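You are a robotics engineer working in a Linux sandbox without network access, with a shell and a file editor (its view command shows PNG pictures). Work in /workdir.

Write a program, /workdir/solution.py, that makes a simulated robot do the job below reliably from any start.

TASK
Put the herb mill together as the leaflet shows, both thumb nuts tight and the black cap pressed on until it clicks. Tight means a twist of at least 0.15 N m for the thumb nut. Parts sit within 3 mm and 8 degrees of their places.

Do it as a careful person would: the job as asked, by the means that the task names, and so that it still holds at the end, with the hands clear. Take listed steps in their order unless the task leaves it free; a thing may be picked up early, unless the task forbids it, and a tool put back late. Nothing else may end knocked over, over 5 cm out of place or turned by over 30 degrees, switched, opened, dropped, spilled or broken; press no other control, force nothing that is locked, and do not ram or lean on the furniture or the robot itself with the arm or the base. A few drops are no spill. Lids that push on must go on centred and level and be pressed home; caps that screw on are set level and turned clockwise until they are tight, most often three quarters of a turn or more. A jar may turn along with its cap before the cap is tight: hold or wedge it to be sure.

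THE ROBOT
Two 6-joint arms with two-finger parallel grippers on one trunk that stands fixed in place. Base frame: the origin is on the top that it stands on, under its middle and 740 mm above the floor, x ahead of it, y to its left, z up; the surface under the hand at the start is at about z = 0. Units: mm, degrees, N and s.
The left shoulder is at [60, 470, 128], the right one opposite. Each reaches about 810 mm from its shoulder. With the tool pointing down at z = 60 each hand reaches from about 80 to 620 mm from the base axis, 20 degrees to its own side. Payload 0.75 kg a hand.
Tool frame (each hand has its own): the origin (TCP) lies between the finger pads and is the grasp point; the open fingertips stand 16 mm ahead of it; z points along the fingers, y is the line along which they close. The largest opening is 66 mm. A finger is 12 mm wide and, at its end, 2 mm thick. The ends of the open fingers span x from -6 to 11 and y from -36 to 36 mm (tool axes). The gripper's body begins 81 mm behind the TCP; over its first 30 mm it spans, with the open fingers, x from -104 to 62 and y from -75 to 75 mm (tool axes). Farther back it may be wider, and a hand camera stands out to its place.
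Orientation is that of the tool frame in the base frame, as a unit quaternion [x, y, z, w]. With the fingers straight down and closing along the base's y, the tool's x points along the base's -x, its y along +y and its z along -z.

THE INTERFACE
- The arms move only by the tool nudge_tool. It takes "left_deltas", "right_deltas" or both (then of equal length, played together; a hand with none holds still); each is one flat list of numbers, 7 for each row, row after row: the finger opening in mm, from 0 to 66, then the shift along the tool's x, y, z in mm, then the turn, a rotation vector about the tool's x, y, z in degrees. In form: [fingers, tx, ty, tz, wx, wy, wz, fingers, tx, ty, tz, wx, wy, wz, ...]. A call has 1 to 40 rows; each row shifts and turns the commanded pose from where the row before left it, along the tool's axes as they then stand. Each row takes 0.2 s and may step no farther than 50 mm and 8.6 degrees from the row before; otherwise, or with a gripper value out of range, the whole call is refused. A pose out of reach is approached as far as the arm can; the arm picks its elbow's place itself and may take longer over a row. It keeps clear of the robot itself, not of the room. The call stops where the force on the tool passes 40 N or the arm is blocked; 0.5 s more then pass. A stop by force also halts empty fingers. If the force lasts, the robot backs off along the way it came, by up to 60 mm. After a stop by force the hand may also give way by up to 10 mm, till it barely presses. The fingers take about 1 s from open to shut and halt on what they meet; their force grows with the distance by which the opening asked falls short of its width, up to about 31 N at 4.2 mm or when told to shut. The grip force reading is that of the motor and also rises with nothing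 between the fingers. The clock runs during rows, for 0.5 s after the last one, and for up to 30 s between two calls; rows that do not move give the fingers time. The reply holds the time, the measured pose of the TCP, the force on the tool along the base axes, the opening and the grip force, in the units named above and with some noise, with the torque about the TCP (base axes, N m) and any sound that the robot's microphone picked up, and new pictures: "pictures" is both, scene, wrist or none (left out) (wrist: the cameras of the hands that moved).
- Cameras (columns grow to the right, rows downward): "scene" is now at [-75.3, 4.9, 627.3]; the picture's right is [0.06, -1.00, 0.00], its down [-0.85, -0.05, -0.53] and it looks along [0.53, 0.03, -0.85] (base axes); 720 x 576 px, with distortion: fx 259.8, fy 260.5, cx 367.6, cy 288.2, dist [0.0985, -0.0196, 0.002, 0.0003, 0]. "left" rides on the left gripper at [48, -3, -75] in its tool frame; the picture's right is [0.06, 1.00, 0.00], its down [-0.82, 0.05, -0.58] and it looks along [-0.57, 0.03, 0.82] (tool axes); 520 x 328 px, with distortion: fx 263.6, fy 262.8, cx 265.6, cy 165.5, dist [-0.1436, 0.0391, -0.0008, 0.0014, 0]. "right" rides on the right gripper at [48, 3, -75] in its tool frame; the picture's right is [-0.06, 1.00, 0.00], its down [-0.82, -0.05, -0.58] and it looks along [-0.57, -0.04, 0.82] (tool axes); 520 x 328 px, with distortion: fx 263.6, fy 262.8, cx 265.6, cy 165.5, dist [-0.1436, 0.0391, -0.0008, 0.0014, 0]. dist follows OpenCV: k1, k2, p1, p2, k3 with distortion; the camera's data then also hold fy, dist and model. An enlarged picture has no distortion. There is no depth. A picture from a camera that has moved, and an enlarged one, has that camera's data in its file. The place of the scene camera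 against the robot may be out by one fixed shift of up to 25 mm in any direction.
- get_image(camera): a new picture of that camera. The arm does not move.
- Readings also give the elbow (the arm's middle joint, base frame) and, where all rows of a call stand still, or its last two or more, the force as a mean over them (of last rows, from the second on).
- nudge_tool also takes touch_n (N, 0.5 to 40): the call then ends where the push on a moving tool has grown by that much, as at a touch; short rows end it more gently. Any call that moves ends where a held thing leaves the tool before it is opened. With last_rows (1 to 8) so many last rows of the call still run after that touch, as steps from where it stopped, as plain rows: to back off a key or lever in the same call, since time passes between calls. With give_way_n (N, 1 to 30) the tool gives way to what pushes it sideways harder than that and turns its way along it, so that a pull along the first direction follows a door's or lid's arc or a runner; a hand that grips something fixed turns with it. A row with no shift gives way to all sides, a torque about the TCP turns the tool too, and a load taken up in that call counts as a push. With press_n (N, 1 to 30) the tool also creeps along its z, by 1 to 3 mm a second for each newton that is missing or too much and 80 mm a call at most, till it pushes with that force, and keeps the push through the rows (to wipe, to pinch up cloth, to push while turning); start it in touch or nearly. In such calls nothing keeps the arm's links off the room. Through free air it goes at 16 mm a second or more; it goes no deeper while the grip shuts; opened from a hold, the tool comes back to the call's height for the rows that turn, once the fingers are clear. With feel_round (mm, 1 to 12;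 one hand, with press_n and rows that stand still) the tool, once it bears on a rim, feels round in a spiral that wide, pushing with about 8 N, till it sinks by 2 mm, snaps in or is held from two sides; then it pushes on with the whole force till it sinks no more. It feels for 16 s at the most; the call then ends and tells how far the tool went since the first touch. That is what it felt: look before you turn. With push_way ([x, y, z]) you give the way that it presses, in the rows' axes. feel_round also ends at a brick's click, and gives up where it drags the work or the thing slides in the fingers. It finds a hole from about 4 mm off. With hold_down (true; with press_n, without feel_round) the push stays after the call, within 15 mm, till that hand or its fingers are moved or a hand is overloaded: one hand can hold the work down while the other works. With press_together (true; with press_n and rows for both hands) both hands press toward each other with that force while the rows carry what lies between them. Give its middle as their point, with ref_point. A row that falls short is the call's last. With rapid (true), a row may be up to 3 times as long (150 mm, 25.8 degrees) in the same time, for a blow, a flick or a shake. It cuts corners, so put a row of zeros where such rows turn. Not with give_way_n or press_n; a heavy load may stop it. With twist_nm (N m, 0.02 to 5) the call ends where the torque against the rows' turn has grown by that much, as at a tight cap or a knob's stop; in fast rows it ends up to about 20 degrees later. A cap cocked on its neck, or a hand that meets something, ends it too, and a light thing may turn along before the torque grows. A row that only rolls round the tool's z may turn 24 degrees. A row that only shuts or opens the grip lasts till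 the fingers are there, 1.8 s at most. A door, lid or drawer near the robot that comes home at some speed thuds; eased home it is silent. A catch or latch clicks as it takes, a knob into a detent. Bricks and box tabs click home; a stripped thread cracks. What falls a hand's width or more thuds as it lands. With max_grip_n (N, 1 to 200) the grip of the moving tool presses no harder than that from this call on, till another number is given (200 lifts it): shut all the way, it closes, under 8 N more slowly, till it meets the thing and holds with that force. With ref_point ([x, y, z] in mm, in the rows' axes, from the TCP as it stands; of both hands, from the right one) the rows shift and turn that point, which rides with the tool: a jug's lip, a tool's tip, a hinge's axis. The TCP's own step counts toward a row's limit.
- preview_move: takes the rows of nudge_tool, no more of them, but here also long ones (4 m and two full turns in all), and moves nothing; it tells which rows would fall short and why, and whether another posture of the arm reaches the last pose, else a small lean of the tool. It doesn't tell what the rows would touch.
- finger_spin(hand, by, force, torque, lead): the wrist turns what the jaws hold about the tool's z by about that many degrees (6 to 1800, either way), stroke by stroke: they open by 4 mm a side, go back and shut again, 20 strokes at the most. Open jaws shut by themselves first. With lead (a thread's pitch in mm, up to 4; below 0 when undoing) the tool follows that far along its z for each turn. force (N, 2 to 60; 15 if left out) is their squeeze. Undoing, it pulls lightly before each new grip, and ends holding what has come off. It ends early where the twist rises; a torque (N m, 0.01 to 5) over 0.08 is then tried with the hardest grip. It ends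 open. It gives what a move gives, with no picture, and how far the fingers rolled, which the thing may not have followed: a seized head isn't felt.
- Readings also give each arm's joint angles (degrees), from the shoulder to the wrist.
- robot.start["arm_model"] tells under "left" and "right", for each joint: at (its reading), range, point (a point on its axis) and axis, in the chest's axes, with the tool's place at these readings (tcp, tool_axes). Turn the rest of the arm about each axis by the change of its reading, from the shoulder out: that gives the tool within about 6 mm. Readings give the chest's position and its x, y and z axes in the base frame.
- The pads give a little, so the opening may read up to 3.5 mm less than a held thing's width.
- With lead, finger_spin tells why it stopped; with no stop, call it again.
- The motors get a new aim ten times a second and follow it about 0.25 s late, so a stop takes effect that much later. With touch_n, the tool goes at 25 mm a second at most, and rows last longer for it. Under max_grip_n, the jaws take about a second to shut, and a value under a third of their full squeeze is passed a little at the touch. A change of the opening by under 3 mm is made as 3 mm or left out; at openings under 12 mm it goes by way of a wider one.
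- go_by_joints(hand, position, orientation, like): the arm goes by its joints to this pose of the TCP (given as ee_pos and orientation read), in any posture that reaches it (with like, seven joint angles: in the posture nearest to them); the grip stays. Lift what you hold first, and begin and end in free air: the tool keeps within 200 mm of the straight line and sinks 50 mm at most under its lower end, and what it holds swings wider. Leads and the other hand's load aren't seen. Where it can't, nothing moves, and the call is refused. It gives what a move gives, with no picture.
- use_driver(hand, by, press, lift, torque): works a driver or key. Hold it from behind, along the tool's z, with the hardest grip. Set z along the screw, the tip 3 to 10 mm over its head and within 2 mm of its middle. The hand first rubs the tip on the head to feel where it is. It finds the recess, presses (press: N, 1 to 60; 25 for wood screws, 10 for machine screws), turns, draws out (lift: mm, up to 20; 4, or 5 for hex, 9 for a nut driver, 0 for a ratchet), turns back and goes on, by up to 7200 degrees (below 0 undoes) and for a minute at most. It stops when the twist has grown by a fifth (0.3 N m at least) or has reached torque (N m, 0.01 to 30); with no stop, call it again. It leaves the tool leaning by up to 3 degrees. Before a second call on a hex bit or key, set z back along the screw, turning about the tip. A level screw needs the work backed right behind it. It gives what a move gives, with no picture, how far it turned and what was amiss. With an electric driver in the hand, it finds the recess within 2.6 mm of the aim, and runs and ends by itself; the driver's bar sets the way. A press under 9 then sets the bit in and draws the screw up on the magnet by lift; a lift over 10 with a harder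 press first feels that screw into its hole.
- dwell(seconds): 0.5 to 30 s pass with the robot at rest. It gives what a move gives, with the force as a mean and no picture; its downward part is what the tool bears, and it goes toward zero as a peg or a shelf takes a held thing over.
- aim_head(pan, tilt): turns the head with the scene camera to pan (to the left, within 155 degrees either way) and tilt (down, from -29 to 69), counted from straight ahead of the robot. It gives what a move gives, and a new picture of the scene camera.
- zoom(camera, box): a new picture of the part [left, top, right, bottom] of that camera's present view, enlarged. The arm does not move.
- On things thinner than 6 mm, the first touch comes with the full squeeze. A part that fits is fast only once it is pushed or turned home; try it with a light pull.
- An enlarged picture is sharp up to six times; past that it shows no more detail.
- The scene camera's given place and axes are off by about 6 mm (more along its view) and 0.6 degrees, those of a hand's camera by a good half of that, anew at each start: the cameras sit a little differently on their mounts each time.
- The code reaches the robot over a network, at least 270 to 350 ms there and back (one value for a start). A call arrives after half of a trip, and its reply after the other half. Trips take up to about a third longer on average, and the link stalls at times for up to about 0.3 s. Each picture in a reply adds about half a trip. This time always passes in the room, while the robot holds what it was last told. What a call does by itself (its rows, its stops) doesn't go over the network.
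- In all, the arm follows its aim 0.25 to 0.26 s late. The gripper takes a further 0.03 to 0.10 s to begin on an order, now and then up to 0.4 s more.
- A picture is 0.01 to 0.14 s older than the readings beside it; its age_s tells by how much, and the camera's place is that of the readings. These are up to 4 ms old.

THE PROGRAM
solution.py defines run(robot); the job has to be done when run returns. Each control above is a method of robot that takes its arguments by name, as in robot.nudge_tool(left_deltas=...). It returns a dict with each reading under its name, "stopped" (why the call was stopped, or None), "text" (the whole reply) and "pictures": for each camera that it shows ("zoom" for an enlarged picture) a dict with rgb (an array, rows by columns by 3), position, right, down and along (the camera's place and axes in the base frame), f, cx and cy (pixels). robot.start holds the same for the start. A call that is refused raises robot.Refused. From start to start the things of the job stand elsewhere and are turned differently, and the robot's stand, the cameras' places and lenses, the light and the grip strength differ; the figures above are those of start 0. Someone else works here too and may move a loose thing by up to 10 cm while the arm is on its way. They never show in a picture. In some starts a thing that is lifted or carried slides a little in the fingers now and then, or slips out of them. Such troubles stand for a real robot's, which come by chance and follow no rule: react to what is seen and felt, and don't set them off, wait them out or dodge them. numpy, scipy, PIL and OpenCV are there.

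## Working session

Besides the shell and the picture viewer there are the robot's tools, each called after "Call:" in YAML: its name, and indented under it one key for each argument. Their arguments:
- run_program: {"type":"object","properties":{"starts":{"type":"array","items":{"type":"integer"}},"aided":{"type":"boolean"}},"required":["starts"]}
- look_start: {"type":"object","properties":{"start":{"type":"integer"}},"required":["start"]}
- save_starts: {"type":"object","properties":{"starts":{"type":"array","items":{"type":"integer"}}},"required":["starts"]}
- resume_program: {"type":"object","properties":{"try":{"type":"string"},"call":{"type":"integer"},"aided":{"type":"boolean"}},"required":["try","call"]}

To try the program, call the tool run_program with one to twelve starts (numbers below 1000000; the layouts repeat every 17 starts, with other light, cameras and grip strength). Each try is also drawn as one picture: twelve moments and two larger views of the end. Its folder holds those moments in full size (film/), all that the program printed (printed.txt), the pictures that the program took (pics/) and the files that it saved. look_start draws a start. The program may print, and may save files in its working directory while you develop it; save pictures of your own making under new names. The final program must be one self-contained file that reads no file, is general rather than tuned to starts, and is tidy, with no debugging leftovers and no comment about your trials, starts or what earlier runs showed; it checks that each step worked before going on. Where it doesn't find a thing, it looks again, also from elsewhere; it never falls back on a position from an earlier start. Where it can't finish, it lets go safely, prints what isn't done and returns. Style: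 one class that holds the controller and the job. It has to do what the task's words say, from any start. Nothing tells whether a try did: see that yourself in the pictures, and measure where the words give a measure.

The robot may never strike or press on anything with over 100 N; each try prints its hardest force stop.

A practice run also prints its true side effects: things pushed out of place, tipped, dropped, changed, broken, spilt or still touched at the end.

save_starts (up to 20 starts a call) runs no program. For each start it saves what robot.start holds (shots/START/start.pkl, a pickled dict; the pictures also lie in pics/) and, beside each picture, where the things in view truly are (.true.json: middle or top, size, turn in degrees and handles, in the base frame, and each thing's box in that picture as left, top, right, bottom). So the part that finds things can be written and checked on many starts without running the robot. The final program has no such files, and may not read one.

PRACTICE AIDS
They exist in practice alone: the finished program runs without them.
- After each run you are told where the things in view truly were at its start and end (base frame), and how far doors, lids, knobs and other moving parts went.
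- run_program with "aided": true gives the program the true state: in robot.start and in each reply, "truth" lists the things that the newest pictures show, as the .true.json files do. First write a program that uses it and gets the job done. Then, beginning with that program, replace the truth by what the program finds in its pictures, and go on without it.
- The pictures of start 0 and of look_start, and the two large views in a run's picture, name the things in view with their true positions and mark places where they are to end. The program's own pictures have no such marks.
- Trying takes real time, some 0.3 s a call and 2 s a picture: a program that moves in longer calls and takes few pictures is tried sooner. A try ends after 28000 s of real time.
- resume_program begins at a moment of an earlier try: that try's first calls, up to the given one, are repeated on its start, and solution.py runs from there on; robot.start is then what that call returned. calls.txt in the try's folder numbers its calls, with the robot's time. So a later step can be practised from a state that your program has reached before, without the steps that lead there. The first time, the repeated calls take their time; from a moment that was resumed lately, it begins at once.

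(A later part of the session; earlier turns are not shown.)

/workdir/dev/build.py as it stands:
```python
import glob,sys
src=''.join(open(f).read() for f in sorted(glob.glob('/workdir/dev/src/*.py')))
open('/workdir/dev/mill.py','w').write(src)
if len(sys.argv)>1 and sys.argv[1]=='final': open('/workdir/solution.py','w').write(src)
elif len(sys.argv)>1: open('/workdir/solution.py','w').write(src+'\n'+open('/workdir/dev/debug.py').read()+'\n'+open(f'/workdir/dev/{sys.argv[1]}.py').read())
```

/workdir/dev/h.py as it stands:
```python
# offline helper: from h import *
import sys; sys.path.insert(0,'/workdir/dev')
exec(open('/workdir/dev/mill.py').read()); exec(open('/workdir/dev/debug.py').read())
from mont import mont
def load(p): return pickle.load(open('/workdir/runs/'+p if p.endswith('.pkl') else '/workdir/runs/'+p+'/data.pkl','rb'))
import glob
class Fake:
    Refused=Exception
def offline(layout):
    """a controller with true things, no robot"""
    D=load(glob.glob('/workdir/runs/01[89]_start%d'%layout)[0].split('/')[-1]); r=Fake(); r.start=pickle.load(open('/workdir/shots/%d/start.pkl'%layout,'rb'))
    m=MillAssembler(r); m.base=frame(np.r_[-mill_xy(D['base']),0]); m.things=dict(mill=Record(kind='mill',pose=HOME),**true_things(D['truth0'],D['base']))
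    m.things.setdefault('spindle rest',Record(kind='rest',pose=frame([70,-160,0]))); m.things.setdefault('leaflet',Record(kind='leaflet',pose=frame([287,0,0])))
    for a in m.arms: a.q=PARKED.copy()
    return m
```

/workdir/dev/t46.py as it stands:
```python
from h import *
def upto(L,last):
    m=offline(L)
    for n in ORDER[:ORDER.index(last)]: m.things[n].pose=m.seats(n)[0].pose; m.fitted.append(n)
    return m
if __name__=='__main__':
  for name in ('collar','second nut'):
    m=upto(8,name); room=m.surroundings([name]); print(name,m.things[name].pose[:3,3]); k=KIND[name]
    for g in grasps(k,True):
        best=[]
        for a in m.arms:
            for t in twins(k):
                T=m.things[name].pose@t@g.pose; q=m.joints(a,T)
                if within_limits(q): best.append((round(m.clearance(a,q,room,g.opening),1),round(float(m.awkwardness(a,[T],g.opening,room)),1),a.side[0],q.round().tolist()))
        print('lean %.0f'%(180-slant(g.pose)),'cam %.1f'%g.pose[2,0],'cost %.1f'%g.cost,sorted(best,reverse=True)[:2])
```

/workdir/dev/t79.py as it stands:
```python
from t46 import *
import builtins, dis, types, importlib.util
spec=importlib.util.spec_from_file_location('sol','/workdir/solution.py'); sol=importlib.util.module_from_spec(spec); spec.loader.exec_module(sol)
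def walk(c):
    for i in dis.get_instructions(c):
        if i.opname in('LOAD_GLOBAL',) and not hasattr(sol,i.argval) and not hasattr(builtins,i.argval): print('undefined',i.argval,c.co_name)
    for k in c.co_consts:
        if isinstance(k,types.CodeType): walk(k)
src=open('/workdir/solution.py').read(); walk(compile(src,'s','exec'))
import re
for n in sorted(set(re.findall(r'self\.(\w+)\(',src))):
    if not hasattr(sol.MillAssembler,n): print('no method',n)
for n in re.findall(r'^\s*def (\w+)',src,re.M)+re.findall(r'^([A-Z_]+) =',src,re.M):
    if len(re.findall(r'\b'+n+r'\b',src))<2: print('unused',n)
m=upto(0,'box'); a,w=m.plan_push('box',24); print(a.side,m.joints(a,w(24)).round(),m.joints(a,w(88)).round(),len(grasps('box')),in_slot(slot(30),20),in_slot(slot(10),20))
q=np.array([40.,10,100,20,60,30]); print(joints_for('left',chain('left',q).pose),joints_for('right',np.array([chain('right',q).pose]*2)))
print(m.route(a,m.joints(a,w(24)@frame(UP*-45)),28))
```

```bash
cd /workdir/dev; cat src/85_rest.py; sed -n 60,100p src/20_shapes.py; sed -n 140,185p src/20_shapes.py; cat t87.py
```

```text
    # -------------------------------------- the cap, the box and the crank

    def press_on(self, name):
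        """Set the cap on the spindle and press harder and harder until it clicks."""
        arm, seat = self.carry_over(name, grasps("cap"))
        self.snapped = False
        self.enter(arm, seat, SEATS["cap"][1][0], ("feel",))
        for force in (8, 13, 18, 23, 28, 33):
            if not self.snapped:
                self.follow(arm, [arm.q], push=UP * -force, still=3)
        self.follow(arm, [arm.q], free=False)
        self.let_go(arm, arm.held.grasp.opening)
        if not self.snapped:
            raise Trouble("the cap did not click")
        self.confirm(arm, name, seat)

    def shove(self, arm, tool_at, depth, end, step, limit):
        """Move the box deeper in steps, pushing harder, up to the limit, where it does not give.

        tool_at gives the tool's pose for each depth of the box. Returns the depth that was reached.
        """
        force = 0.0
        while depth < end - 1 and force <= limit:
            goal = min(depth + step, end)
            self.follow(arm, [self.joints(arm, tool_at(goal))], push=AHEAD * force)
            reached = goal + (carry(self.tool(arm), UP * 16) - carry(tool_at(goal), UP * 16))[0]
            force = force + 1.2 if reached < depth + 1.5 else max(0.0, force - 0.1 * max(0, reached - goal))
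            depth = reached
        self.follow(arm, [arm.q], free=False)
        return depth

    def sparing_shoulder(self, arm, tools):
        """The first pose along a row of the tool's poses that keeps the shoulder just short of its stop."""
        room = SHOULDER_STOP - self.joints(arm, np.array(tools))[:, 0]
        at = min(np.interp(0.6, room, range(len(tools))), len(tools) - 1.001)
        return shifted(tools[int(at)], at % 1 * difference(tools[int(at) + 1], tools[int(at)]))

    def steer(self, arm, offset, depth, slope):
        """Move the sloping box on and straighten it, then let it drop level.

        It twists in a light grip, as the hand cannot turn with it.
        """
        def tool_at(at):
            tips = offset @ slot(at, slope) @ inverse(arm.held.pose) @ frame(UP * 12)
            axis = unit(np.cross(AHEAD, tips[:3, 2]))
            return self.sparing_shoulder(arm, [shifted(tips, np.r_[0, 0, 0, axis * angle]) @ frame(UP * -12)
                                               for angle in range(0, 21, 4)])

        end, room = depth, self.surroundings()
        while end < 46 and self.gap(arm, self.joints(arm, tool_at(end + 2)), room, 12) > 1:
            end += 2
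        self.set_fingers(arm, 0, max_grip_n=8)
        try:
            pose = slot(self.shove(arm, tool_at, depth, end, 3.5, 7), slope)
            arm.held.pose = inverse(self.tool(arm)) @ upright([*pose[:2, 3], FLOOR], heading(pose[:3, 0]))
        finally:
            self.set_fingers(arm, 20, max_grip_n=200)

    def feed(self, arm, depth, slope):
        """Rest the rear end of the held box on the mill's foot, and slide it this far into the slot."""
        nosed, start = frame(axes=turn([0, 0 if slope else 0.7, 0])), -7 - 13 * abs(slope)
        for aside in (0, 3, -3, 0, 6, -6):
            ready = frame(LEFT * aside) @ slot(start, slope) @ nosed
            self.bring(arm, raised(ready, 5), free=False)
            self.check_load(arm)
            self.settle(arm, raised(ready, 4) @ inverse(arm.held.pose), carry(arm.held.pose, BOX_END), 1.0)
            self.descend(arm, ready[2, 3] - 2, 0.5)
            height = carry(self.load(arm), BOX_END)[2] - FLOOR - 1 if slope else self.height(arm, ready)
            offset = frame([0, aside, np.clip(height + 0.3, -2, 3)])
            reached = self.shove(arm, lambda at: offset @ slot(at, slope) @ nosed @ inverse(arm.held.pose),
                                 start, depth, 3.5, 7)
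            if reached > min(10, depth - 2):
                if slope:
                    self.steer(arm, offset, reached, slope)
                return
            self.bring(arm, offset @ slot(start - 2, slope), free=False)
        raise Trouble("the box does not go into its slot")

    def plan_push(self, name, depth):
        """The best way to push the box on from this depth: the hand, its opening, and its pose for each depth."""
        def course(first, last):
            swing = difference(last, first)[3:]
            return lambda at: slot(at) @ touching_knob(
                turn(swing * np.clip((at - depth) / max(BOX_DEPTH - depth, 10), 0, 1)) @ first[:3, :3])

        def ranked(arm, at):
            return sorted((self.awkwardness(arm, [slot(at) @ tool], 0, room) + self.misgiving(name, arm, tool), k)
                          for k, tool in enumerate(tools))[:25]

        room, best = self.surroundings([name]), Record(cost=np.inf)
        ways = [pointing(yaw, lean) for yaw, lean in product(range(-105, 106, 15), range(10, 61, 10))]
        tools = [touching_knob(way @ turn(UP * roll)) for way in ways if way[0, 2] < 0.55 for roll in range(0, 360, 90)]
        for arm in self.arms:
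            for (near, a), (far, b) in product(ranked(arm, depth - 6), ranked(arm, BOX_DEPTH + 6)):
                cost = near + far + norm(difference(tools[b], tools[a])[3:]) / 15
                if cost < best.cost:
                    tool_at = course(tools[a], tools[b])
                    if self.awkwardness(arm, list(map(tool_at, np.linspace(depth, BOX_DEPTH, 9))), 0, room) < np.inf:
                        best = Record(arm=arm, opening=0, end=BOX_DEPTH + 8, tool_at=tool_at, cost=cost)
        return best if best.cost < np.inf else self.plan_side_push(name, depth)

    def plan_side_push(self, name, depth):
        """The same for a slot close to the robot: one finger pushes, and the hand leans back over the mill."""
        def tool_at(at):
            return self.sparing_shoulder(arm, [slot(at) @ tool for tool in tools])

        arm, room = self.arms[int(self.base[1, 3] > 0)], self.surroundings([name])
        side, (end, far, near) = SIDES[arm.side], next(stroke for stroke in SIDE_STROKES if stroke[0] > depth + 4)
        tools = [touching_knob(turn([0, back, 0]) @ pointing(-90 * side, lean) @ turn(UP * -side * roll), 33 * side)
                 for back, lean, roll in np.linspace(far, near, 10)]
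        if any(self.gap(arm, self.joints(arm, tool_at(at)), room, 66) < -1
               for at in np.linspace(depth - 6, min(end, BOX_DEPTH - 2), 12)):
            raise Stuck("no hand can push the box home")
        return Record(arm=arm, opening=66, end=end, tool_at=tool_at)

    def push_home(self, name):
        """Push the box in by its knob, until it goes no farther."""
        def course(at):     # the slot straightens the box, so its knob comes to the middle
            return frame(miss * [0, 1, 1] * np.interp(at, (start, BOX_DEPTH + 8), (1, 0))) @ plan.tool_at(at)

        box = self.things[name]
        depth = box.pose[0, 3] - slot(0)[0, 3]
        plan = self.plan_push(name, depth)
        arm, limit = plan.arm, min(2.5 + 1.2 * sum(tried.name == name for tried in self.tried), 7)
        self.tried.append(Record(name=name, side=arm.side, way=plan.tool_at(depth)[:3, 2]))
        self.park(self.other(arm))
        self.set_fingers(arm, plan.opening)
        self.travel(arm, plan.tool_at(depth - 6) @ frame(UP * -45))
        view = self.orient(arm, carry(box.pose, CLOUDS["box"]))
        others = view.screens + [(self.assembly(), HOME)]
        seen = refine(view, "box", polish(view, "box", box.pose, 8, 3, others).pose, others, (3, 3, 3, 1, 1, 2))
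        miss = carry(seen.pose if seen.quality > 0.55 else box.pose, KNOB) - carry(slot(depth), KNOB)
        start = depth + miss[0] - 6
        self.slide(arm, course(start), 4)
        self.settle(arm, course(start), UP * 16, 1.5)
        depth = self.shove(arm, course, start, plan.end, 7, limit)
        box.pose = slot(min(depth, BOX_DEPTH))
        self.slide(arm, course(depth - 14), 4, free=False)
        self.let_go(arm, max(plan.opening, 8))
        self.set_fingers(arm, 66)
        self.park(arm)
        self.search_slot(name)
        if plan.end < BOX_DEPTH and name in self.things and in_slot(self.things[name].pose, plan.end - 4):
            self.push_home(name)

    def box_seats(self, name):
        """The depths to which the box may be fed into its slot: level if a hand can do that, else on a slope."""
        def seat(depth, slope):
            before = slot(-12 - 16 * abs(slope), slope)
            return Record(pose=slot(depth, slope), depth=depth, slope=slope, cost=150 / depth + 20 * abs(slope),
                          passes=[before, raised(before, 30), *[slot(at, slope) for at in (-16, -8, 0) if slope]])

        level = [seat(depth, 0) for depth in (16, 24, 36, 48)]
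        if self.holds(name, level, grasps("box")):
            return level
        return [seat(8, slope * np.sign(-self.base[1, 3])) for slope in np.arange(0.5, 1.11, 0.05)]

    def slide_in(self, name):
        """Feed the box into its slot as far as the hand has room, and push it home."""
        if not in_slot(self.things[name].pose, 8):
            plan = self.fetch(name, self.box_seats(name), grasps("box"))
            arm, seat = plan.arm, plan.seat
            self.travel(arm, seat.passes[1] @ inverse(arm.held.pose))
            self.orient(arm)
            self.bring(arm, raised(seat.passes[0], 8), free=False)
            self.feed(arm, seat.depth, seat.slope)
            self.let_go(arm, plan.grasp.opening)
        if not in_slot(self.things[name].pose, BOX_DEPTH - 1.5):
            self.push_home(name)
        if name not in self.things or not in_slot(self.things[name].pose, BOX_DEPTH - 1.5):
            raise Trouble("the box is not home")
        self.fitted.append(name)

    def crank_offset(self, seat):
        """Look which way the fitted crank points, and tell the turn that it is short of its seat."""
        crank = self.things["crank"] = Record(kind="crank", pose=seat)
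        view = self.orient(None)
        others = self.in_the_way(view, seat[:3, 3], ["crank"])
        rough = polish(view, "crank", seat, 1, 180, others, seat)
        found = refine(view, "crank", rough.pose, others, (0.6, 0.6, 1, 2, 2, 3))
        if found.quality < 0.5:
            raise Trouble("the crank does not show on the spindle")
        crank.pose = found.pose
        return wrap(heading(seat[:3, 0]) - heading(found.pose[:3, 0]))

    def point_crank(self, again):
        """Turn the crank by its knob until it points as in the leaflet, if it has swung aside."""
        seat = self.seats("crank")[0].pose
        choices = [grasp for grasp in grasps("crank", True) if grasp.width > 20 and slant(grasp.pose) > 140]
        for _ in range(7):
            self.clear_hands()
            offset = self.crank_offset(seat)
            if abs(offset) < 4:
                return
            crank = self.things["crank"]
            arc = [upright([0, 0, 0], angle) for angle in np.linspace(0, np.clip(offset, -60, 60), 13)]
            holds = self.holds("crank", [seat_at(*[swing @ crank.pose for swing in arc[::-4]])], choices)
            plan = self.best_hold("crank", holds, crank.pose, self.surroundings(["crank"]))
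            if not plan:
                raise Stuck("no hand can reach the crank's knob")
            self.approach("crank", plan)
            self.set_fingers(plan.arm, 0)
            self.follow(plan.arm, [self.joints(plan.arm, swing @ self.tool(plan.arm)) for swing in arc], free=False)
            crank.pose = arc[-1] @ crank.pose
            self.let_go(plan.arm, plan.grasp.opening)
        raise Trouble("the crank does not stay as it is turned")

def leaflet_lofts():
    return [closed(oblong(-96, -93, -210, 210, 1), oblong(53, 56, -210, 210, 265)), block(-90, 96, -210, 210, 0, 2)]


LOFTS = {
    "mill": mill_lofts(), "leaflet": leaflet_lofts(), "spindle": spindle_lofts(), "hopper": hopper_lofts(),
    "crank": crank_lofts(), "box": box_lofts(),
    "rest": [block(-32, 32, -32, 32, 0, REST_TOP), lathe([(4.51, 22.01), (4.5, 22.01), (4.5, 17)])],
    "ring": [lathe([(16.5, 0), (23, 0), (23, 19), (22, 20), (17.4, 20), (12.9, 11.8), (16.5, 0)])],
    "nut": [lathe([(3.85, 0), (7.2, 0), (7.2, 4.3), (11.6, 4.3), (11.6, 14), (3.2, 14), (3.2, 0.7), (3.85, 0)])],
    "lid": [lathe([(5.2, 0), (37, 0), (37, 3), (12.1, 3), (12.1, 15), (5.2, 15), (5.2, 0)])],
    "collar": [lathe([(5.15, 0), (16.3, 0), (16.3, 10), (6.3, 10), (5.15, 8.8), (5.15, 0)])],
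    "cap": [lathe([(3.1, 5), (3.1, 1.1), (4.2, 0), (8.8, 0), (8.8, 11.4), (5, 15), (0, 15)])],
}
SHAPES = {kind: solid(lofts, {"mill": 1.5, "leaflet": 4}.get(kind, 1)) for kind, lofts in LOFTS.items()}
SPACING = {kind: {"mill": 4.5, "leaflet": 10}.get(kind, 3) for kind in SHAPES}
CLOUDS = {kind: surface(shape, SPACING[kind]) for kind, shape in SHAPES.items()}
# For each part that is held about its axis: the width there, the height of the grip from above and from
# below, the lowest height for the fingertips, and the best lean of the hand (below 0 its camera is on top).
GRIPS = {"spindle": (9.6, 66, 66, 45, 24), "ring": (46, 15, 4, 8.6, 16), "hopper": (20.6, 43.5, 6, 36, -16),
         "nut": (23.2, 9, 7.5, 3.5, 0), "lid": (24.2, 10, 7, 4.4, -24), "collar": (33.3, 6.5, 3.5, 1.4, -24),
         "crank": (16, 7.5, 4, 1.6, -24), "cap": (17.5, 8, 3.5, 2, -24)}
# The height of each part in its place, and the heights above that at which it meets a hole or a pin.
SEATS = {"spindle": (52.7, [15.1]), "ring": (67.5, [100, 7]), "hopper": (76, [56, 12]), "nut": (82, [6]),
         "lid": (124, [44]), "collar": (139, [29]), "crank": (149, [19, 10]), "cap": (161, [7])}
BOX_DEPTH = 88.0    # how far the box goes into the mill
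BOX_END = np.array([52.5, 0.0, 0.0])    # the middle of the box's rear lower edge
KNOB = np.array([-53.0, 0.0, 20.0])     # the end of the box's knob
# Two strokes that take an open hand past the mill's plate and lid to a slot close to the robot: the depth of the
# box at which each ends, and the hand's backward lean, sideways lean and roll at its far and its near extreme.
SIDE_STROKES = ((67, (11, 30.6, 106), (38, 29, 118)), (BOX_DEPTH + 5, (-4, 29, 69), (15, 19.4, 90)))
CRANK_KNOB = np.array([57.6, 0.0, 22.6])    # the middle of the crank's knob
STROKE = 40.0       # how far the fingers can turn a nut beside the hopper
TWIST = 0.19        # N m that a nut has to withstand; 0.15 counts as tight
PERIOD = {"box": 360, "crank": 360, "leaflet": 360, "hopper": 180, "rest": 90}     # of the looks of what is not round


# ------------------------------------------------------------ the gripper

def finger_rings(opening, thickness):


def slot(depth, slope=0.0):
    """The box's pose with its rear end this far into the mill.

    With a slope it comes from above and from one side (the left if above 0), and straightens as it goes in.
    """
    angle = slope * np.interp(depth, (-30, 0, 8, 22, 48), (21.5, 12.5, 11, 6.5, 0))
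    aside = -np.tan(np.radians(angle)) * max(0, depth + 6) / 2
    return frame([depth - 49.5, aside, FLOOR], turn(UP * -angle) @ turn([0, abs(angle), 0])) @ frame(-BOX_END)


def in_slot(pose, depth):
    """Whether a box in this pose is in its slot, at least so deep."""
    straight = abs(heading(pose[:3, 0])) < 12 and slant(pose) < 12
    return straight and slot(depth)[0, 3] < pose[0, 3] < 0 and abs(pose[1, 3]) < 8


def gripping(place, axes, past):
    """The tool's pose with the fingertips this far past a place."""
    return frame(place + axes[:, 2] * (past - 16), axes)


def touching_knob(axes, aside=0.0):
    """The pose, in the box's frame, in which the shut fingers touch the end of its knob.

    Fingers that lean toward it lie against it with their sides, so that their thin tips do not dig in.
    With the hand aside (to the left if above 0) they are open twice as wide, and one of them touches it.
    """
    past = 4 + 28 * axes[0, 2]
    tool = gripping(KNOB, axes, min(past + 2, -3) if aside else np.clip(past, 3, 13.5))
    tool = tool @ frame(LEFT * aside * np.sign(axes[1, 1]))
    while hull_gap(hand_hull(round(2 * abs(aside))), tool, CLOUDS["box"]) < 0:
        tool = frame([-1, 0, 0]) @ tool
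    return tool


def seat_at(pose, *passes, cost=0):
    return Record(pose=pose, passes=passes, cost=cost)


def period(kind, pose):
    """The turn on the table after which a thing looks the same again; 0 if every turn does."""
    return PERIOD.get(kind, 0) if abs(pose[2, 2]) > 0.98 else 360


import os; os.environ['OMP_NUM_THREADS']='1'; os.environ['OPENBLAS_NUM_THREADS']='1'
from h import *
from t72 import parts
import time,sys
m=MillAssembler.__new__(MillAssembler); vars(m).update(load(sys.argv[1]+'/st/cap.pkl')); room=m.surroundings(['box']); a=m.arms[0]; print(a.errors[:9], m.base[:3,3])
S=m.box_seats('box'); E=m.holds('box',S,grasps('box'))
for e in E[:1]:
    s='[y%.0f lean %.0f s%.2f d%d c%.0f]'%(carry(e.grasp.pose,UP*12)[1],180-slant(e.grasp.pose),e.seat.slope,e.seat.depth,e.cost)
    for d in range(2,50,6):
        tips=slot(d,e.seat.slope)@e.grasp.pose@frame(UP*12); axis=unit(np.cross(AHEAD,tips[:3,2]))
        T=m.sparing_shoulder(a,[shifted(tips,np.r_[0,0,0,axis*g])@frame(UP*-12) for g in range(0,21,4)])
        q=m.joints(a,T); s+='\n  %d: g%.1f twist %.1f %s'%(d,m.gap(a,q,room,12),norm(difference(T,tips)[3:]),q.round(1))
    print(s)
box=CLOUDS['box']
g=m.gap; m.gap=lambda *a:9; P=[m.plan_side_push('box',d) for d in (30,70)]; m.gap=g
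for p,ds in zip(P,((14,20,28,36,44,52,60,65),(55,58,62,66,70,78,82,85,88,92,96))):
  for d in ds:
    T=p.tool_at(d); q=m.joints(a,T); print(d,q.round(1),'gap %.1f'%m.gap(a,q,room,66),[x[:2] for x in parts(hand_hull(66),T,room.cloud,2)],'box',parts(hand_hull(66),inverse(slot(d))@T,box,1)[0][1:3],'back45',round(m.gap(a,m.joints(a,T@frame(UP*-45)),room,66),1),m.joints(a,T@frame(UP*-45))[0].round(1))
```

```bash
cd /workdir/dev; cat src/90_run.py; diff -r src src_068 | head -300
```

```text
    # ------------------------------------------------------ the whole job

    def put_back(self, arm):
        """Put the held part on a free spot of the table, or else where it was taken from."""
        held = arm.held
        self.lift(arm)
        grasp = Record(pose=inverse(held.pose), opening=held.grasp.opening, cost=0)
        spots = self.free_spots(held.name)[:60]
        stops = [seat_at(upright(spot, yaw) @ stance @ twin, cost=rank / 10 + slant(stance) / 10)
                 for stance in resting(held.kind, held.origin) for rank, spot in enumerate(spots)
                 for yaw in range(0, 360 if period(held.kind, stance) else 1, 30) for twin in twins(held.kind)]
        poses = [hold.seat.pose for hold in self.holds(held.name, stops, [grasp]) if hold.arm is arm]
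        self.put_down(arm, poses[0] if poses else held.origin)

    def withdraw(self, arm):
        """Draw the empty hand back from what it is near, and raise it over all that may lie on the table."""
        room = self.surroundings()
        if self.gap(arm, arm.q, room) < 15:
            self.let_go(arm, min(self.width(arm) + 6, 66) if arm.opening < self.width(arm) - 1.5 else arm.opening)
        start, path = self.tool(arm), []
        least = min(self.gap(arm, arm.q, room), 8) - 1
        for rise in range(10, round(150 - start[2, 3]), 10):
            path.append(self.joints(arm, raised(start, rise)))
            if self.clearance(arm, path[-1], room) < least:
                path.pop()
                break
        if path:
            self.follow(arm, path, free=False)

    def clear_hands(self):
        """Put down whatever is held, and park both arms."""
        for arm in self.arms:
            if arm.held and self.width(arm) < arm.held.grasp.width / 2:
                arm.held = None
            for _ in range(3):
                if arm.held:
                    with suppress(Trouble):
                        self.put_back(arm)
            if arm.held:
                self.let_go(arm, arm.held.grasp.opening)
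            if np.abs(arm.q - PARKED).max() > 4:
                self.withdraw(arm)
                self.park(arm)

    def take_stock(self, name):
        """Find all loose parts anew, and see whether the one in work has come to sit in its place."""
        self.clear_hands()
        pose = self.things[name].pose if name in self.things else None
        if name == "box" and (pose is None or in_slot(pose, -10)):
            self.search_slot(name)
        elif pose is None or pose[2, 3] > 45:
            self.search_mill(name)
        known = dict(self.things)
        self.survey(fallen=True)
        for part in self.loose():
            if part in ORDER and self.things[part] is not known.get(part) or part == name != "box":
                self.examine(part)
        self.find_all(fallen=True)
        if name in self.things and KIND[name] not in ("nut", "box") and (name != "cap" or self.snapped):
            pose = self.things[name].pose
            seat = min((seat.pose for seat in self.seats(name)), key=lambda seat: norm(difference(pose, seat)))
            if norm((pose - seat)[:3, 3]) < 5:
                with suppress(Trouble):
                    self.confirm(None, name, seat)

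    def persist(self, task, step):
        """Carry out a step, starting it afresh where something goes wrong."""
        hopeless = 0
        for attempt in range(ATTEMPTS):
            try:
                return step(attempt > 0)
            except (Trouble, self.robot.Refused, ValueError, LookupError) as trouble:
                print(f"Attempt {attempt + 1} to {task} failed: {trouble}.")
                hopeless += isinstance(trouble, Stuck)
                if hopeless == 3:
                    break
        raise Trouble(f"it was not possible to {task}")

    def prepare(self, again):
        """Find the mill and the parts, and get to know the arms."""
        if "mill" not in self.things:
            self.find_mill()
        elif again:
            self.clear_hands()
        self.survey()
        for arm in self.arms:
            if len(arm.sightings) < 4:
                self.calibrate(arm)
                self.park(arm)
        self.find_all()

    def fit_part(self, name, again):
        if again or name not in self.things:
            self.take_stock(name)
        if name not in self.things:
            raise Stuck(f"the {name} is nowhere to be seen")
        if name not in self.fitted:
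            {"nut": self.screw_on, "cap": self.press_on, "box": self.slide_in}.get(KIND[name], self.set_on)(name)

    def assemble(self):
        self.persist("find the mill and its parts", self.prepare)
        for name in ORDER:
            self.persist(f"fit the {name}", partial(self.fit_part, name))
        self.persist("point the crank as in the leaflet", self.point_crank)

    def work(self):
        try:
            self.assemble()
            print("The herb mill is put together.")
        except Trouble as trouble:
            undone = [name for name in ORDER if name not in self.fitted]
            print(f"Giving up: {trouble}. Parts not fitted: {', '.join(undone) or 'none'}.")
        with suppress(Trouble, self.robot.Refused):
            self.clear_hands()


def run(robot):
    MillAssembler(robot).work()
diff -r src/20_shapes.py src_068/20_shapes.py
87d86
< BOX_END = np.array([52.5, 0.0, 0.0])    # the middle of the box's rear lower edge
89,91d87
< # Two strokes that take an open hand past the mill's plate and lid to a slot close to the robot: the depth of the
< # box at which each ends, and the hand's backward lean, sideways lean and roll at its far and its near extreme.
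< SIDE_STROKES = ((67, (11, 30.6, 106), (38, 29, 118)), (BOX_DEPTH + 5, (-4, 29, 69), (15, 19.4, 90)))
142,149c138,140
< def slot(depth, slope=0.0):
<     """The box's pose with its rear end this far into the mill.
< 
<     With a slope it comes from above and from one side (the left if above 0), and straightens as it goes in.
<     """
<     angle = slope * np.interp(depth, (-30, 0, 8, 22, 48), (21.5, 12.5, 11, 6.5, 0))
<     aside = -np.tan(np.radians(angle)) * max(0, depth + 6) / 2
<     return frame([depth - 49.5, aside, FLOOR], turn(UP * -angle) @ turn([0, abs(angle), 0])) @ frame(-BOX_END)
---
> def slot(depth):
>     """The box's pose with its rear end this far into the mill."""
>     return frame([depth - 102, 0, FLOOR])
163c154
< def touching_knob(axes, aside=0.0):
---
> def touching_knob(axes):
167d157
<     With the hand aside (to the left if above 0) they are open twice as wide, and one of them touches it.
169,172c159,160
<     past = 4 + 28 * axes[0, 2]
<     tool = gripping(KNOB, axes, min(past + 2, -3) if aside else np.clip(past, 3, 13.5))
<     tool = tool @ frame(LEFT * aside * np.sign(axes[1, 1]))
<     while hull_gap(hand_hull(round(2 * abs(aside))), tool, CLOUDS["box"]) < 0:
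---
>     tool = gripping(KNOB, axes, np.clip(4 + 28 * axes[0, 2], 3, 13.5))
>     while hull_gap(hand_hull(0), tool, CLOUDS["box"]) < 0:
diff -r src/80_job.py src_068/80_job.py
14c14
<         for allowed in (1.2, 1.2, 1.2, 1.6, 2, 2):
---
>         for _ in range(4):
17c17
<             if norm((self.load(arm) - top)[:2, 3]) < allowed:
---
>             if norm((self.load(arm) - top)[:2, 3]) < 2:
diff -r src/85_rest.py src_068/85_rest.py
33,60c33
<     def sparing_shoulder(self, arm, tools):
<         """The first pose along a row of the tool's poses that keeps the shoulder just short of its stop."""
<         room = SHOULDER_STOP - self.joints(arm, np.array(tools))[:, 0]
<         at = min(np.interp(0.6, room, range(len(tools))), len(tools) - 1.001)
<         return shifted(tools[int(at)], at % 1 * difference(tools[int(at) + 1], tools[int(at)]))
< 
<     def steer(self, arm, offset, depth, slope):
<         """Move the sloping box on and straighten it, then let it drop level.
< 
<         It twists in a light grip, as the hand cannot turn with it.
<         """
<         def tool_at(at):
<             tips = offset @ slot(at, slope) @ inverse(arm.held.pose) @ frame(UP * 12)
<             axis = unit(np.cross(AHEAD, tips[:3, 2]))
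<             return self.sparing_shoulder(arm, [shifted(tips, np.r_[0, 0, 0, axis * angle]) @ frame(UP * -12)
<                                                for angle in range(0, 21, 4)])
< 
<         end, room = depth, self.surroundings()
<         while end < 46 and self.gap(arm, self.joints(arm, tool_at(end + 2)), room, 12) > 1:
<             end += 2
<         self.set_fingers(arm, 0, max_grip_n=8)
<         try:
<             pose = slot(self.shove(arm, tool_at, depth, end, 3.5, 7), slope)
<             arm.held.pose = inverse(self.tool(arm)) @ upright([*pose[:2, 3], FLOOR], heading(pose[:3, 0]))
<         finally:
<             self.set_fingers(arm, 20, max_grip_n=200)
< 
<     def feed(self, arm, depth, slope):
---
>     def feed(self, arm, depth):
62c35
<         nosed, start = frame(axes=turn([0, 0 if slope else 0.7, 0])), -7 - 13 * abs(slope)
---
>         nosed = frame(axes=turn([0, 0.7, 0]))
64c37
<             ready = frame(LEFT * aside) @ slot(start, slope) @ nosed
---
>             ready = frame(LEFT * aside) @ slot(-7) @ nosed
67,75c40,44
<             self.settle(arm, raised(ready, 4) @ inverse(arm.held.pose), carry(arm.held.pose, BOX_END), 1.0)
<             self.descend(arm, ready[2, 3] - 2, 0.5)
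<             height = carry(self.load(arm), BOX_END)[2] - FLOOR - 1 if slope else self.height(arm, ready)
<             offset = frame([0, aside, np.clip(height + 0.3, -2, 3)])
<             reached = self.shove(arm, lambda at: offset @ slot(at, slope) @ nosed @ inverse(arm.held.pose),
<                                  start, depth, 3.5, 7)
<             if reached > min(10, depth - 2):
<                 if slope:
<                     self.steer(arm, offset, reached, slope)
---
>             self.settle(arm, raised(ready, 4) @ inverse(arm.held.pose), carry(arm.held.pose, [52.5, 0, 0]), 1.0)
>             self.descend(arm, FLOOR - 2, 0.5)
>             offset = frame([0, aside, np.clip(self.height(arm, ready) + 0.3, -2, 3)])
>             reached = self.shove(arm, lambda at: offset @ slot(at) @ nosed @ inverse(arm.held.pose), -7, depth, 3.5, 7)
>             if reached > 10:
77c46
<             self.bring(arm, offset @ slot(start - 2, slope), free=False)
---
>             self.bring(arm, offset @ slot(-9), free=False)
81c50
<         """The best way to push the box on from this depth: the hand, its opening, and its pose for each depth."""
---
>         """The best hand for pushing the box home from this depth, and the tool's pose for each depth."""
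100,113c69,70
<                         best = Record(arm=arm, opening=0, end=BOX_DEPTH + 8, tool_at=tool_at, cost=cost)
<         return best if best.cost < np.inf else self.plan_side_push(name, depth)
< 
<     def plan_side_push(self, name, depth):
<         """The same for a slot close to the robot: one finger pushes, and the hand leans back over the mill."""
<         def tool_at(at):
<             return self.sparing_shoulder(arm, [slot(at) @ tool for tool in tools])
< 
<         arm, room = self.arms[int(self.base[1, 3] > 0)], self.surroundings([name])
<         side, (end, far, near) = SIDES[arm.side], next(stroke for stroke in SIDE_STROKES if stroke[0] > depth + 4)
<         tools = [touching_knob(turn([0, back, 0]) @ pointing(-90 * side, lean) @ turn(UP * -side * roll), 33 * side)
<                  for back, lean, roll in np.linspace(far, near, 10)]
<         if any(self.gap(arm, self.joints(arm, tool_at(at)), room, 66) < -1
<                for at in np.linspace(depth - 6, min(end, BOX_DEPTH - 2), 12)):
---
>                         best = Record(arm=arm, tool_at=tool_at, cost=cost)
>         if best.cost == np.inf:
115c72
<         return Record(arm=arm, opening=66, end=end, tool_at=tool_at)
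---
>         return best.arm, best.tool_at
118,121c75
<         """Push the box in by its knob, until it goes no farther."""
<         def course(at):     # the slot straightens the box, so its knob comes to the middle
<             return frame(miss * [0, 1, 1] * np.interp(at, (start, BOX_DEPTH + 8), (1, 0))) @ plan.tool_at(at)
< 
---
>         """Push the box in by its knob with the shut fingers, until it goes no farther."""
124,126c78,80
<         plan = self.plan_push(name, depth)
<         arm, limit = plan.arm, min(2.5 + 1.2 * sum(tried.name == name for tried in self.tried), 7)
<         self.tried.append(Record(name=name, side=arm.side, way=plan.tool_at(depth)[:3, 2]))
---
>         arm, tool_at = self.plan_push(name, depth)
>         limit = min(2.5 + 1.2 * sum(tried.name == name for tried in self.tried), 7)
>         self.tried.append(Record(name=name, side=arm.side, way=tool_at(depth)[:3, 2]))
128,129c82,83
<         self.set_fingers(arm, plan.opening)
<         self.travel(arm, plan.tool_at(depth - 6) @ frame(UP * -45))
---
>         self.set_fingers(arm, 0)
>         self.travel(arm, tool_at(depth - 6) @ frame(UP * -45))
133,137c87,90
<         miss = carry(seen.pose if seen.quality > 0.55 else box.pose, KNOB) - carry(slot(depth), KNOB)
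<         start = depth + miss[0] - 6
<         self.slide(arm, course(start), 4)
<         self.settle(arm, course(start), UP * 16, 1.5)
<         depth = self.shove(arm, course, start, plan.end, 7, limit)
---
>         miss = frame(carry(seen.pose if seen.quality > 0.55 else box.pose, KNOB) - carry(slot(depth), KNOB))
>         self.slide(arm, miss @ tool_at(depth - 6), 4)
>         self.settle(arm, miss @ tool_at(depth - 6), UP * 16, 1.5)
>         depth = self.shove(arm, lambda at: miss @ tool_at(at), depth - 6, BOX_DEPTH + 8, 7, limit)
139,140c92,93
<         self.slide(arm, course(depth - 14), 4, free=False)
<         self.let_go(arm, max(plan.opening, 8))
---
>         self.slide(arm, miss @ tool_at(depth - 14), 4, free=False)
>         self.let_go(arm, 8)
144,157d96
<         if plan.end < BOX_DEPTH and name in self.things and in_slot(self.things[name].pose, plan.end - 4):
<             self.push_home(name)
< 
<     def box_seats(self, name):
<         """The depths to which the box may be fed into its slot: level if a hand can do that, else on a slope."""
<         def seat(depth, slope):
<             before = slot(-12 - 16 * abs(slope), slope)
<             return Record(pose=slot(depth, slope), depth=depth, slope=slope, cost=150 / depth + 20 * abs(slope),
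<                           passes=[before, raised(before, 30), *[slot(at, slope) for at in (-16, -8, 0) if slope]])
< 
<         level = [seat(depth, 0) for depth in (16, 24, 36, 48)]
<         if self.holds(name, level, grasps("box")):
<             return level
<         return [seat(8, slope * np.sign(-self.base[1, 3])) for slope in np.arange(0.5, 1.11, 0.05)]
162,164c101,105
<             plan = self.fetch(name, self.box_seats(name), grasps("box"))
<             arm, seat = plan.arm, plan.seat
<             self.travel(arm, seat.passes[1] @ inverse(arm.held.pose))
---
>             seats = [seat_at(slot(depth), slot(-12), raised(slot(-12), 30), cost=150 / depth)
>                      for depth in (16, 24, 36, 48)]
>             plan = self.fetch(name, seats, grasps("box"))
>             arm = plan.arm
>             self.travel(arm, plan.seat.passes[1] @ inverse(arm.held.pose))
166,167c107,108
<             self.bring(arm, raised(seat.passes[0], 8), free=False)
<             self.feed(arm, seat.depth, seat.slope)
---
>             self.bring(arm, raised(slot(-12), 8), free=False)
>             self.feed(arm, plan.seat.pose[0, 3] - slot(0)[0, 3])
```

```bash
cd /workdir/dev; ls -d /workdir/*/ | head -20; ls /workdir/tries 2>/dev/null | tail -8; python3 build.py; cat t72.py | head -30; cat x16.py
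```

```text
/workdir/dev/
/workdir/pics/
/workdir/runs/
/workdir/shots/
/workdir/start0/
from h import *
names=['f1','f2','base','rail']*2+['cam','back','wrist']
def parts(hull,pose,cloud,n=3):
    p=(cloud-pose[:3,3].astype(np.float32))@pose[:3,:3].astype(np.float32)
    h=(hull.normals@p.T-hull.levels[:,None]).reshape(11,6,-1).max(1); g=h.min(1); at=cloud[h.argmin(1)]
    return [(names[i],round(float(g[i]),1),at[i].round().tolist(),p[h.argmin(1)[i]].round().tolist()) for i in np.argsort(g)[:n]]
if __name__=='__main__':
 for run,calls in (('064_start127',(669,678,679,697,714,723,725,790,795,840,841)),('064_start93',(591,592,652,668,669))):
  for c in calls:
    m=MillAssembler.__new__(MillAssembler); vars(m).update(load('%s/st/%d.pkl'%(run,c))); a=m.arms[0]
    room=m.surroundings(); T=m.tool(a)
    print(run,c,a.q.round(),T[:3,3].round(1),T[:3,2].round(2),T[:3,1].round(2),parts(hand_hull(7),T,room.cloud),'box',round(m.load_gap('box',m.load(a),room),1), 'loc',difference(a.local,HOME).round(1))
def run(robot):
    m=restore(Debug,robot,'064_start93/st/cap','064_start127/st/cap'); m.n=0
    global ATTEMPTS
    ATTEMPTS=3
    try: m.persist('fit box',partial(m.fit_part,'box')); print('FITTED'); m.persist("point the crank", m.point_crank)
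    except Trouble as t: print(t)
    except Exception: log(traceback.format_exc()); print('EXC')
    m.clear_hands(); m.look(None)
```

```bash
cd /workdir/dev; ls /workdir/runs | tail -8; time python3 t87.py 064_start93; tail -60 /workdir/runs/071*/printed.txt | cut -c1-220
```

```text
068_start115
068_start116
068_start117
068_start118
068_start119
069_start7
070_start93
071_start93
[ 7.23  1.42 -1.38 -1.45 -0.19  0.16  4.    2.28  0.28] [-199.21  -76.87    0.  ]
[y0 lean 42 s0.95 d8 c52]
  2: g4.2 twist 0.0 [ 75.8  -1.7 137.9  70.4  24.7  93. ]
  8: g3.2 twist 0.0 [ 75.9  -1.5 138.   71.1  23.1  92.4]
  14: g3.2 twist 1.0 [ 76.3  -1.2 138.1  73.   21.1  90.9]
  20: g1.9 twist 2.4 [ 76.3  -0.6 138.1  74.9  19.9  89. ]
  26: g0.5 twist 3.4 [ 76.3  -0.1 138.   76.5  18.6  87.5]
  32: g-1.0 twist 4.1 [ 76.3   0.4 138.   78.   17.2  86. ]
  38: g-2.8 twist 4.9 [ 76.3   0.8 137.9  79.6  16.   84.5]
  44: g-4.4 twist 5.6 [ 76.3   1.3 137.8  81.2  14.6  82.9]
14 [ 76.8   5.6 137.3  72.9  39.   50.1] gap 15.1 [('rail', 15.1), ('wrist', 15.2)] box (0.1, [-36.0, 20.0, 38.0]) back45 18.8 70.3
20 [ 76.3   5.2 137.1  70.8  37.5  49.5] gap 11.2 [('back', 11.2), ('f1', 14.6)] box (0.1, [-36.0, 17.0, 38.0]) back45 21.4 70.0
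28 [ 76.3   4.3 137.   67.4  33.9  48.4] gap 7.9 [('back', 7.9), ('f1', 9.9)] box (0.2, [-36.0, 14.0, 38.0]) back45 18.1 70.6
36 [ 76.3   3.7 136.9  64.2  30.7  47.4] gap 8.0 [('f1', 8.0), ('back', 8.8)] box (0.2, [-36.0, 12.0, 38.0]) back45 14.1 71.1
44 [ 76.3   3.3 136.9  61.7  28.2  46.6] gap 7.5 [('f1', 7.5), ('base', 8.1)] box (0.4, [-52.0, 6.0, 24.0]) back45 13.6 71.5
52 [ 76.3   3.  136.9  59.2  26.   46.2] gap 5.6 [('f1', 6.0), ('rail', 7.0)] box (0.6, [-52.0, 3.0, 24.0]) back45 16.6 71.9
60 [ 76.3   2.6 137.   56.2  23.5  45.9] gap 3.0 [('f1', 4.4), ('rail', 4.7)] box (0.5, [-52.0, 3.0, 24.0]) back45 15.9 72.4
65 [ 76.3   2.3 137.1  54.1  21.9  45.9] gap 1.5 [('f1', 2.9), ('rail', 3.1)] box (0.3, [-52.0, 2.0, 27.0]) back45 14.2 72.7
55 [ 77.3   4.4 128.9  29.3  33.   52.6] gap -0.2 [('back', -0.2), ('wrist', 9.4)] box (0.6, [-52.0, 2.0, 27.0]) back45 14.0 74.4
58 [ 76.7   4.5 128.8  29.4  33.3  52.1] gap 0.5 [('back', 0.5), ('wrist', 7.2)] box (0.6, [-52.0, 2.0, 27.0]) back45 11.8 73.9
62 [ 76.3   4.4 129.   28.9  32.6  50.9] gap 2.6 [('back', 2.6), ('wrist', 6.3)] box (0.4, [-52.0, 2.0, 27.0]) back45 10.5 73.5
66 [ 76.3   4.  129.7  27.7  30.5  49. ] gap 4.2 [('back', 4.2), ('base', 7.3)] box (0.3, [-52.0, 2.0, 27.0]) back45 11.9 73.7
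70 [ 76.3   3.6 130.4  26.5  28.6  47.4] gap 3.4 [('back', 3.8), ('f1', 7.3)] box (0.5, [-52.0, 2.0, 27.0]) back45 12.4 73.9
78 [ 76.3   2.8 131.9  23.4  23.8  43.7] gap 1.4 [('back', 2.0), ('f2', 3.6)] box (0.1, [-52.0, 0.0, 27.0]) back45 8.0 74.4
82 [ 76.3   2.6 132.6  22.   21.8  42.2] gap 0.9 [('f1', 2.5), ('f2', 3.0)] box (0.5, [-52.0, 0.0, 27.0]) back45 8.0 74.6
85 [ 76.3   2.4 133.1  20.8  20.3  41.2] gap 0.3 [('f1', 1.5), ('f2', 2.6)] box (0.7, [-52.0, 0.0, 27.0]) back45 7.7 74.7
88 [ 76.3   2.3 133.6  19.4  18.5  40.2] gap -0.2 [('f1', 0.6), ('f2', 2.0)] box (0.8, [-52.0, 0.0, 27.0]) back45 7.4 74.9
92 [ 76.3   2.  134.4  17.1  16.   38.9] gap -1.5 [('f1', -1.5), ('f2', 1.0)] box (0.5, [-52.0, 0.0, 27.0]) back45 6.4 75.2
96 [ 76.3   1.9 135.1  14.5  13.6  38.2] gap -3.0 [('f1', -3.0), ('f2', -0.5)] box (0.6, [-52.0, 0.0, 27.0]) back45 6.1 75.4
Attempt 1 to fit box failed: the box is not home.
Attempt 2 to fit box failed: the box is not home.
FITTED
real	0m4.684s
user	0m4.206s
sys	0m0.269s
```

```bash
cd /workdir/dev; python3 build.py final; awk 'length>120{print FILENAME": "FNR}' /workdir/solution.py; python3 -m pyflakes /workdir/solution.py 2>&1 | head; time python3 t79.py 2>&1 | tail -15; grep -n "open(\|pickle\|truth\|np.load" /workdir/solution.py; rm -rf src_072; cp -r src src_072; cp /workdir/solution.py solution_072.py; wc -l /workdir/solution.py
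```

```text
python3.13: No module named pyflakes
unused __init__
Traceback (most recent call last):
  File "/workdir/dev/t79.py", line 15, in <module>
    m=upto(0,'box'); a,w=m.plan_push('box',24); print(a.side,m.joints(a,w(24)).round(),m.joints(a,w(88)).round(),len(grasps('box')),in_slot(slot(30),20),in_slot(slot(10),20))
                     ^^^
TypeError: cannot unpack non-iterable types.SimpleNamespace object
2228 /workdir/solution.py
real	0m6.921s
user	0m11.278s
sys	0m0.981s
```

```bash
cd /workdir/dev; sed -i "s/a,w=m.plan_push('box',24);/P=m.plan_push('box',24); a,w=P.arm,P.tool_at;/" t79.py; python3 t79.py 2>&1 | tail -8; cmp /workdir/solution.py solution_072.py && echo same
```

```text
unused __init__
left [ 68.  23.  96.   7.  54. -41.] [ 72.  22. 105. -36.  35. -22.] 140 True False
[ 40.  10. 100.  20.  60.  30.] [[ 40.  10. 100.  20.  60.  30.]
 [ 40.  10. 100.  20.  60.  30.]]
[(array([ 20., -20.,  70.,   0., 100.,   0.]), array([ 67.47,  15.15,  86.63,   6.45,  70.38, -39.28])), (array([ 67.47,  15.15,  86.63,   6.45,  70.38, -39.28]), array([ 67.47,  18.48,  93.61,   7.01,  60.13, -40.61]))]
same
```

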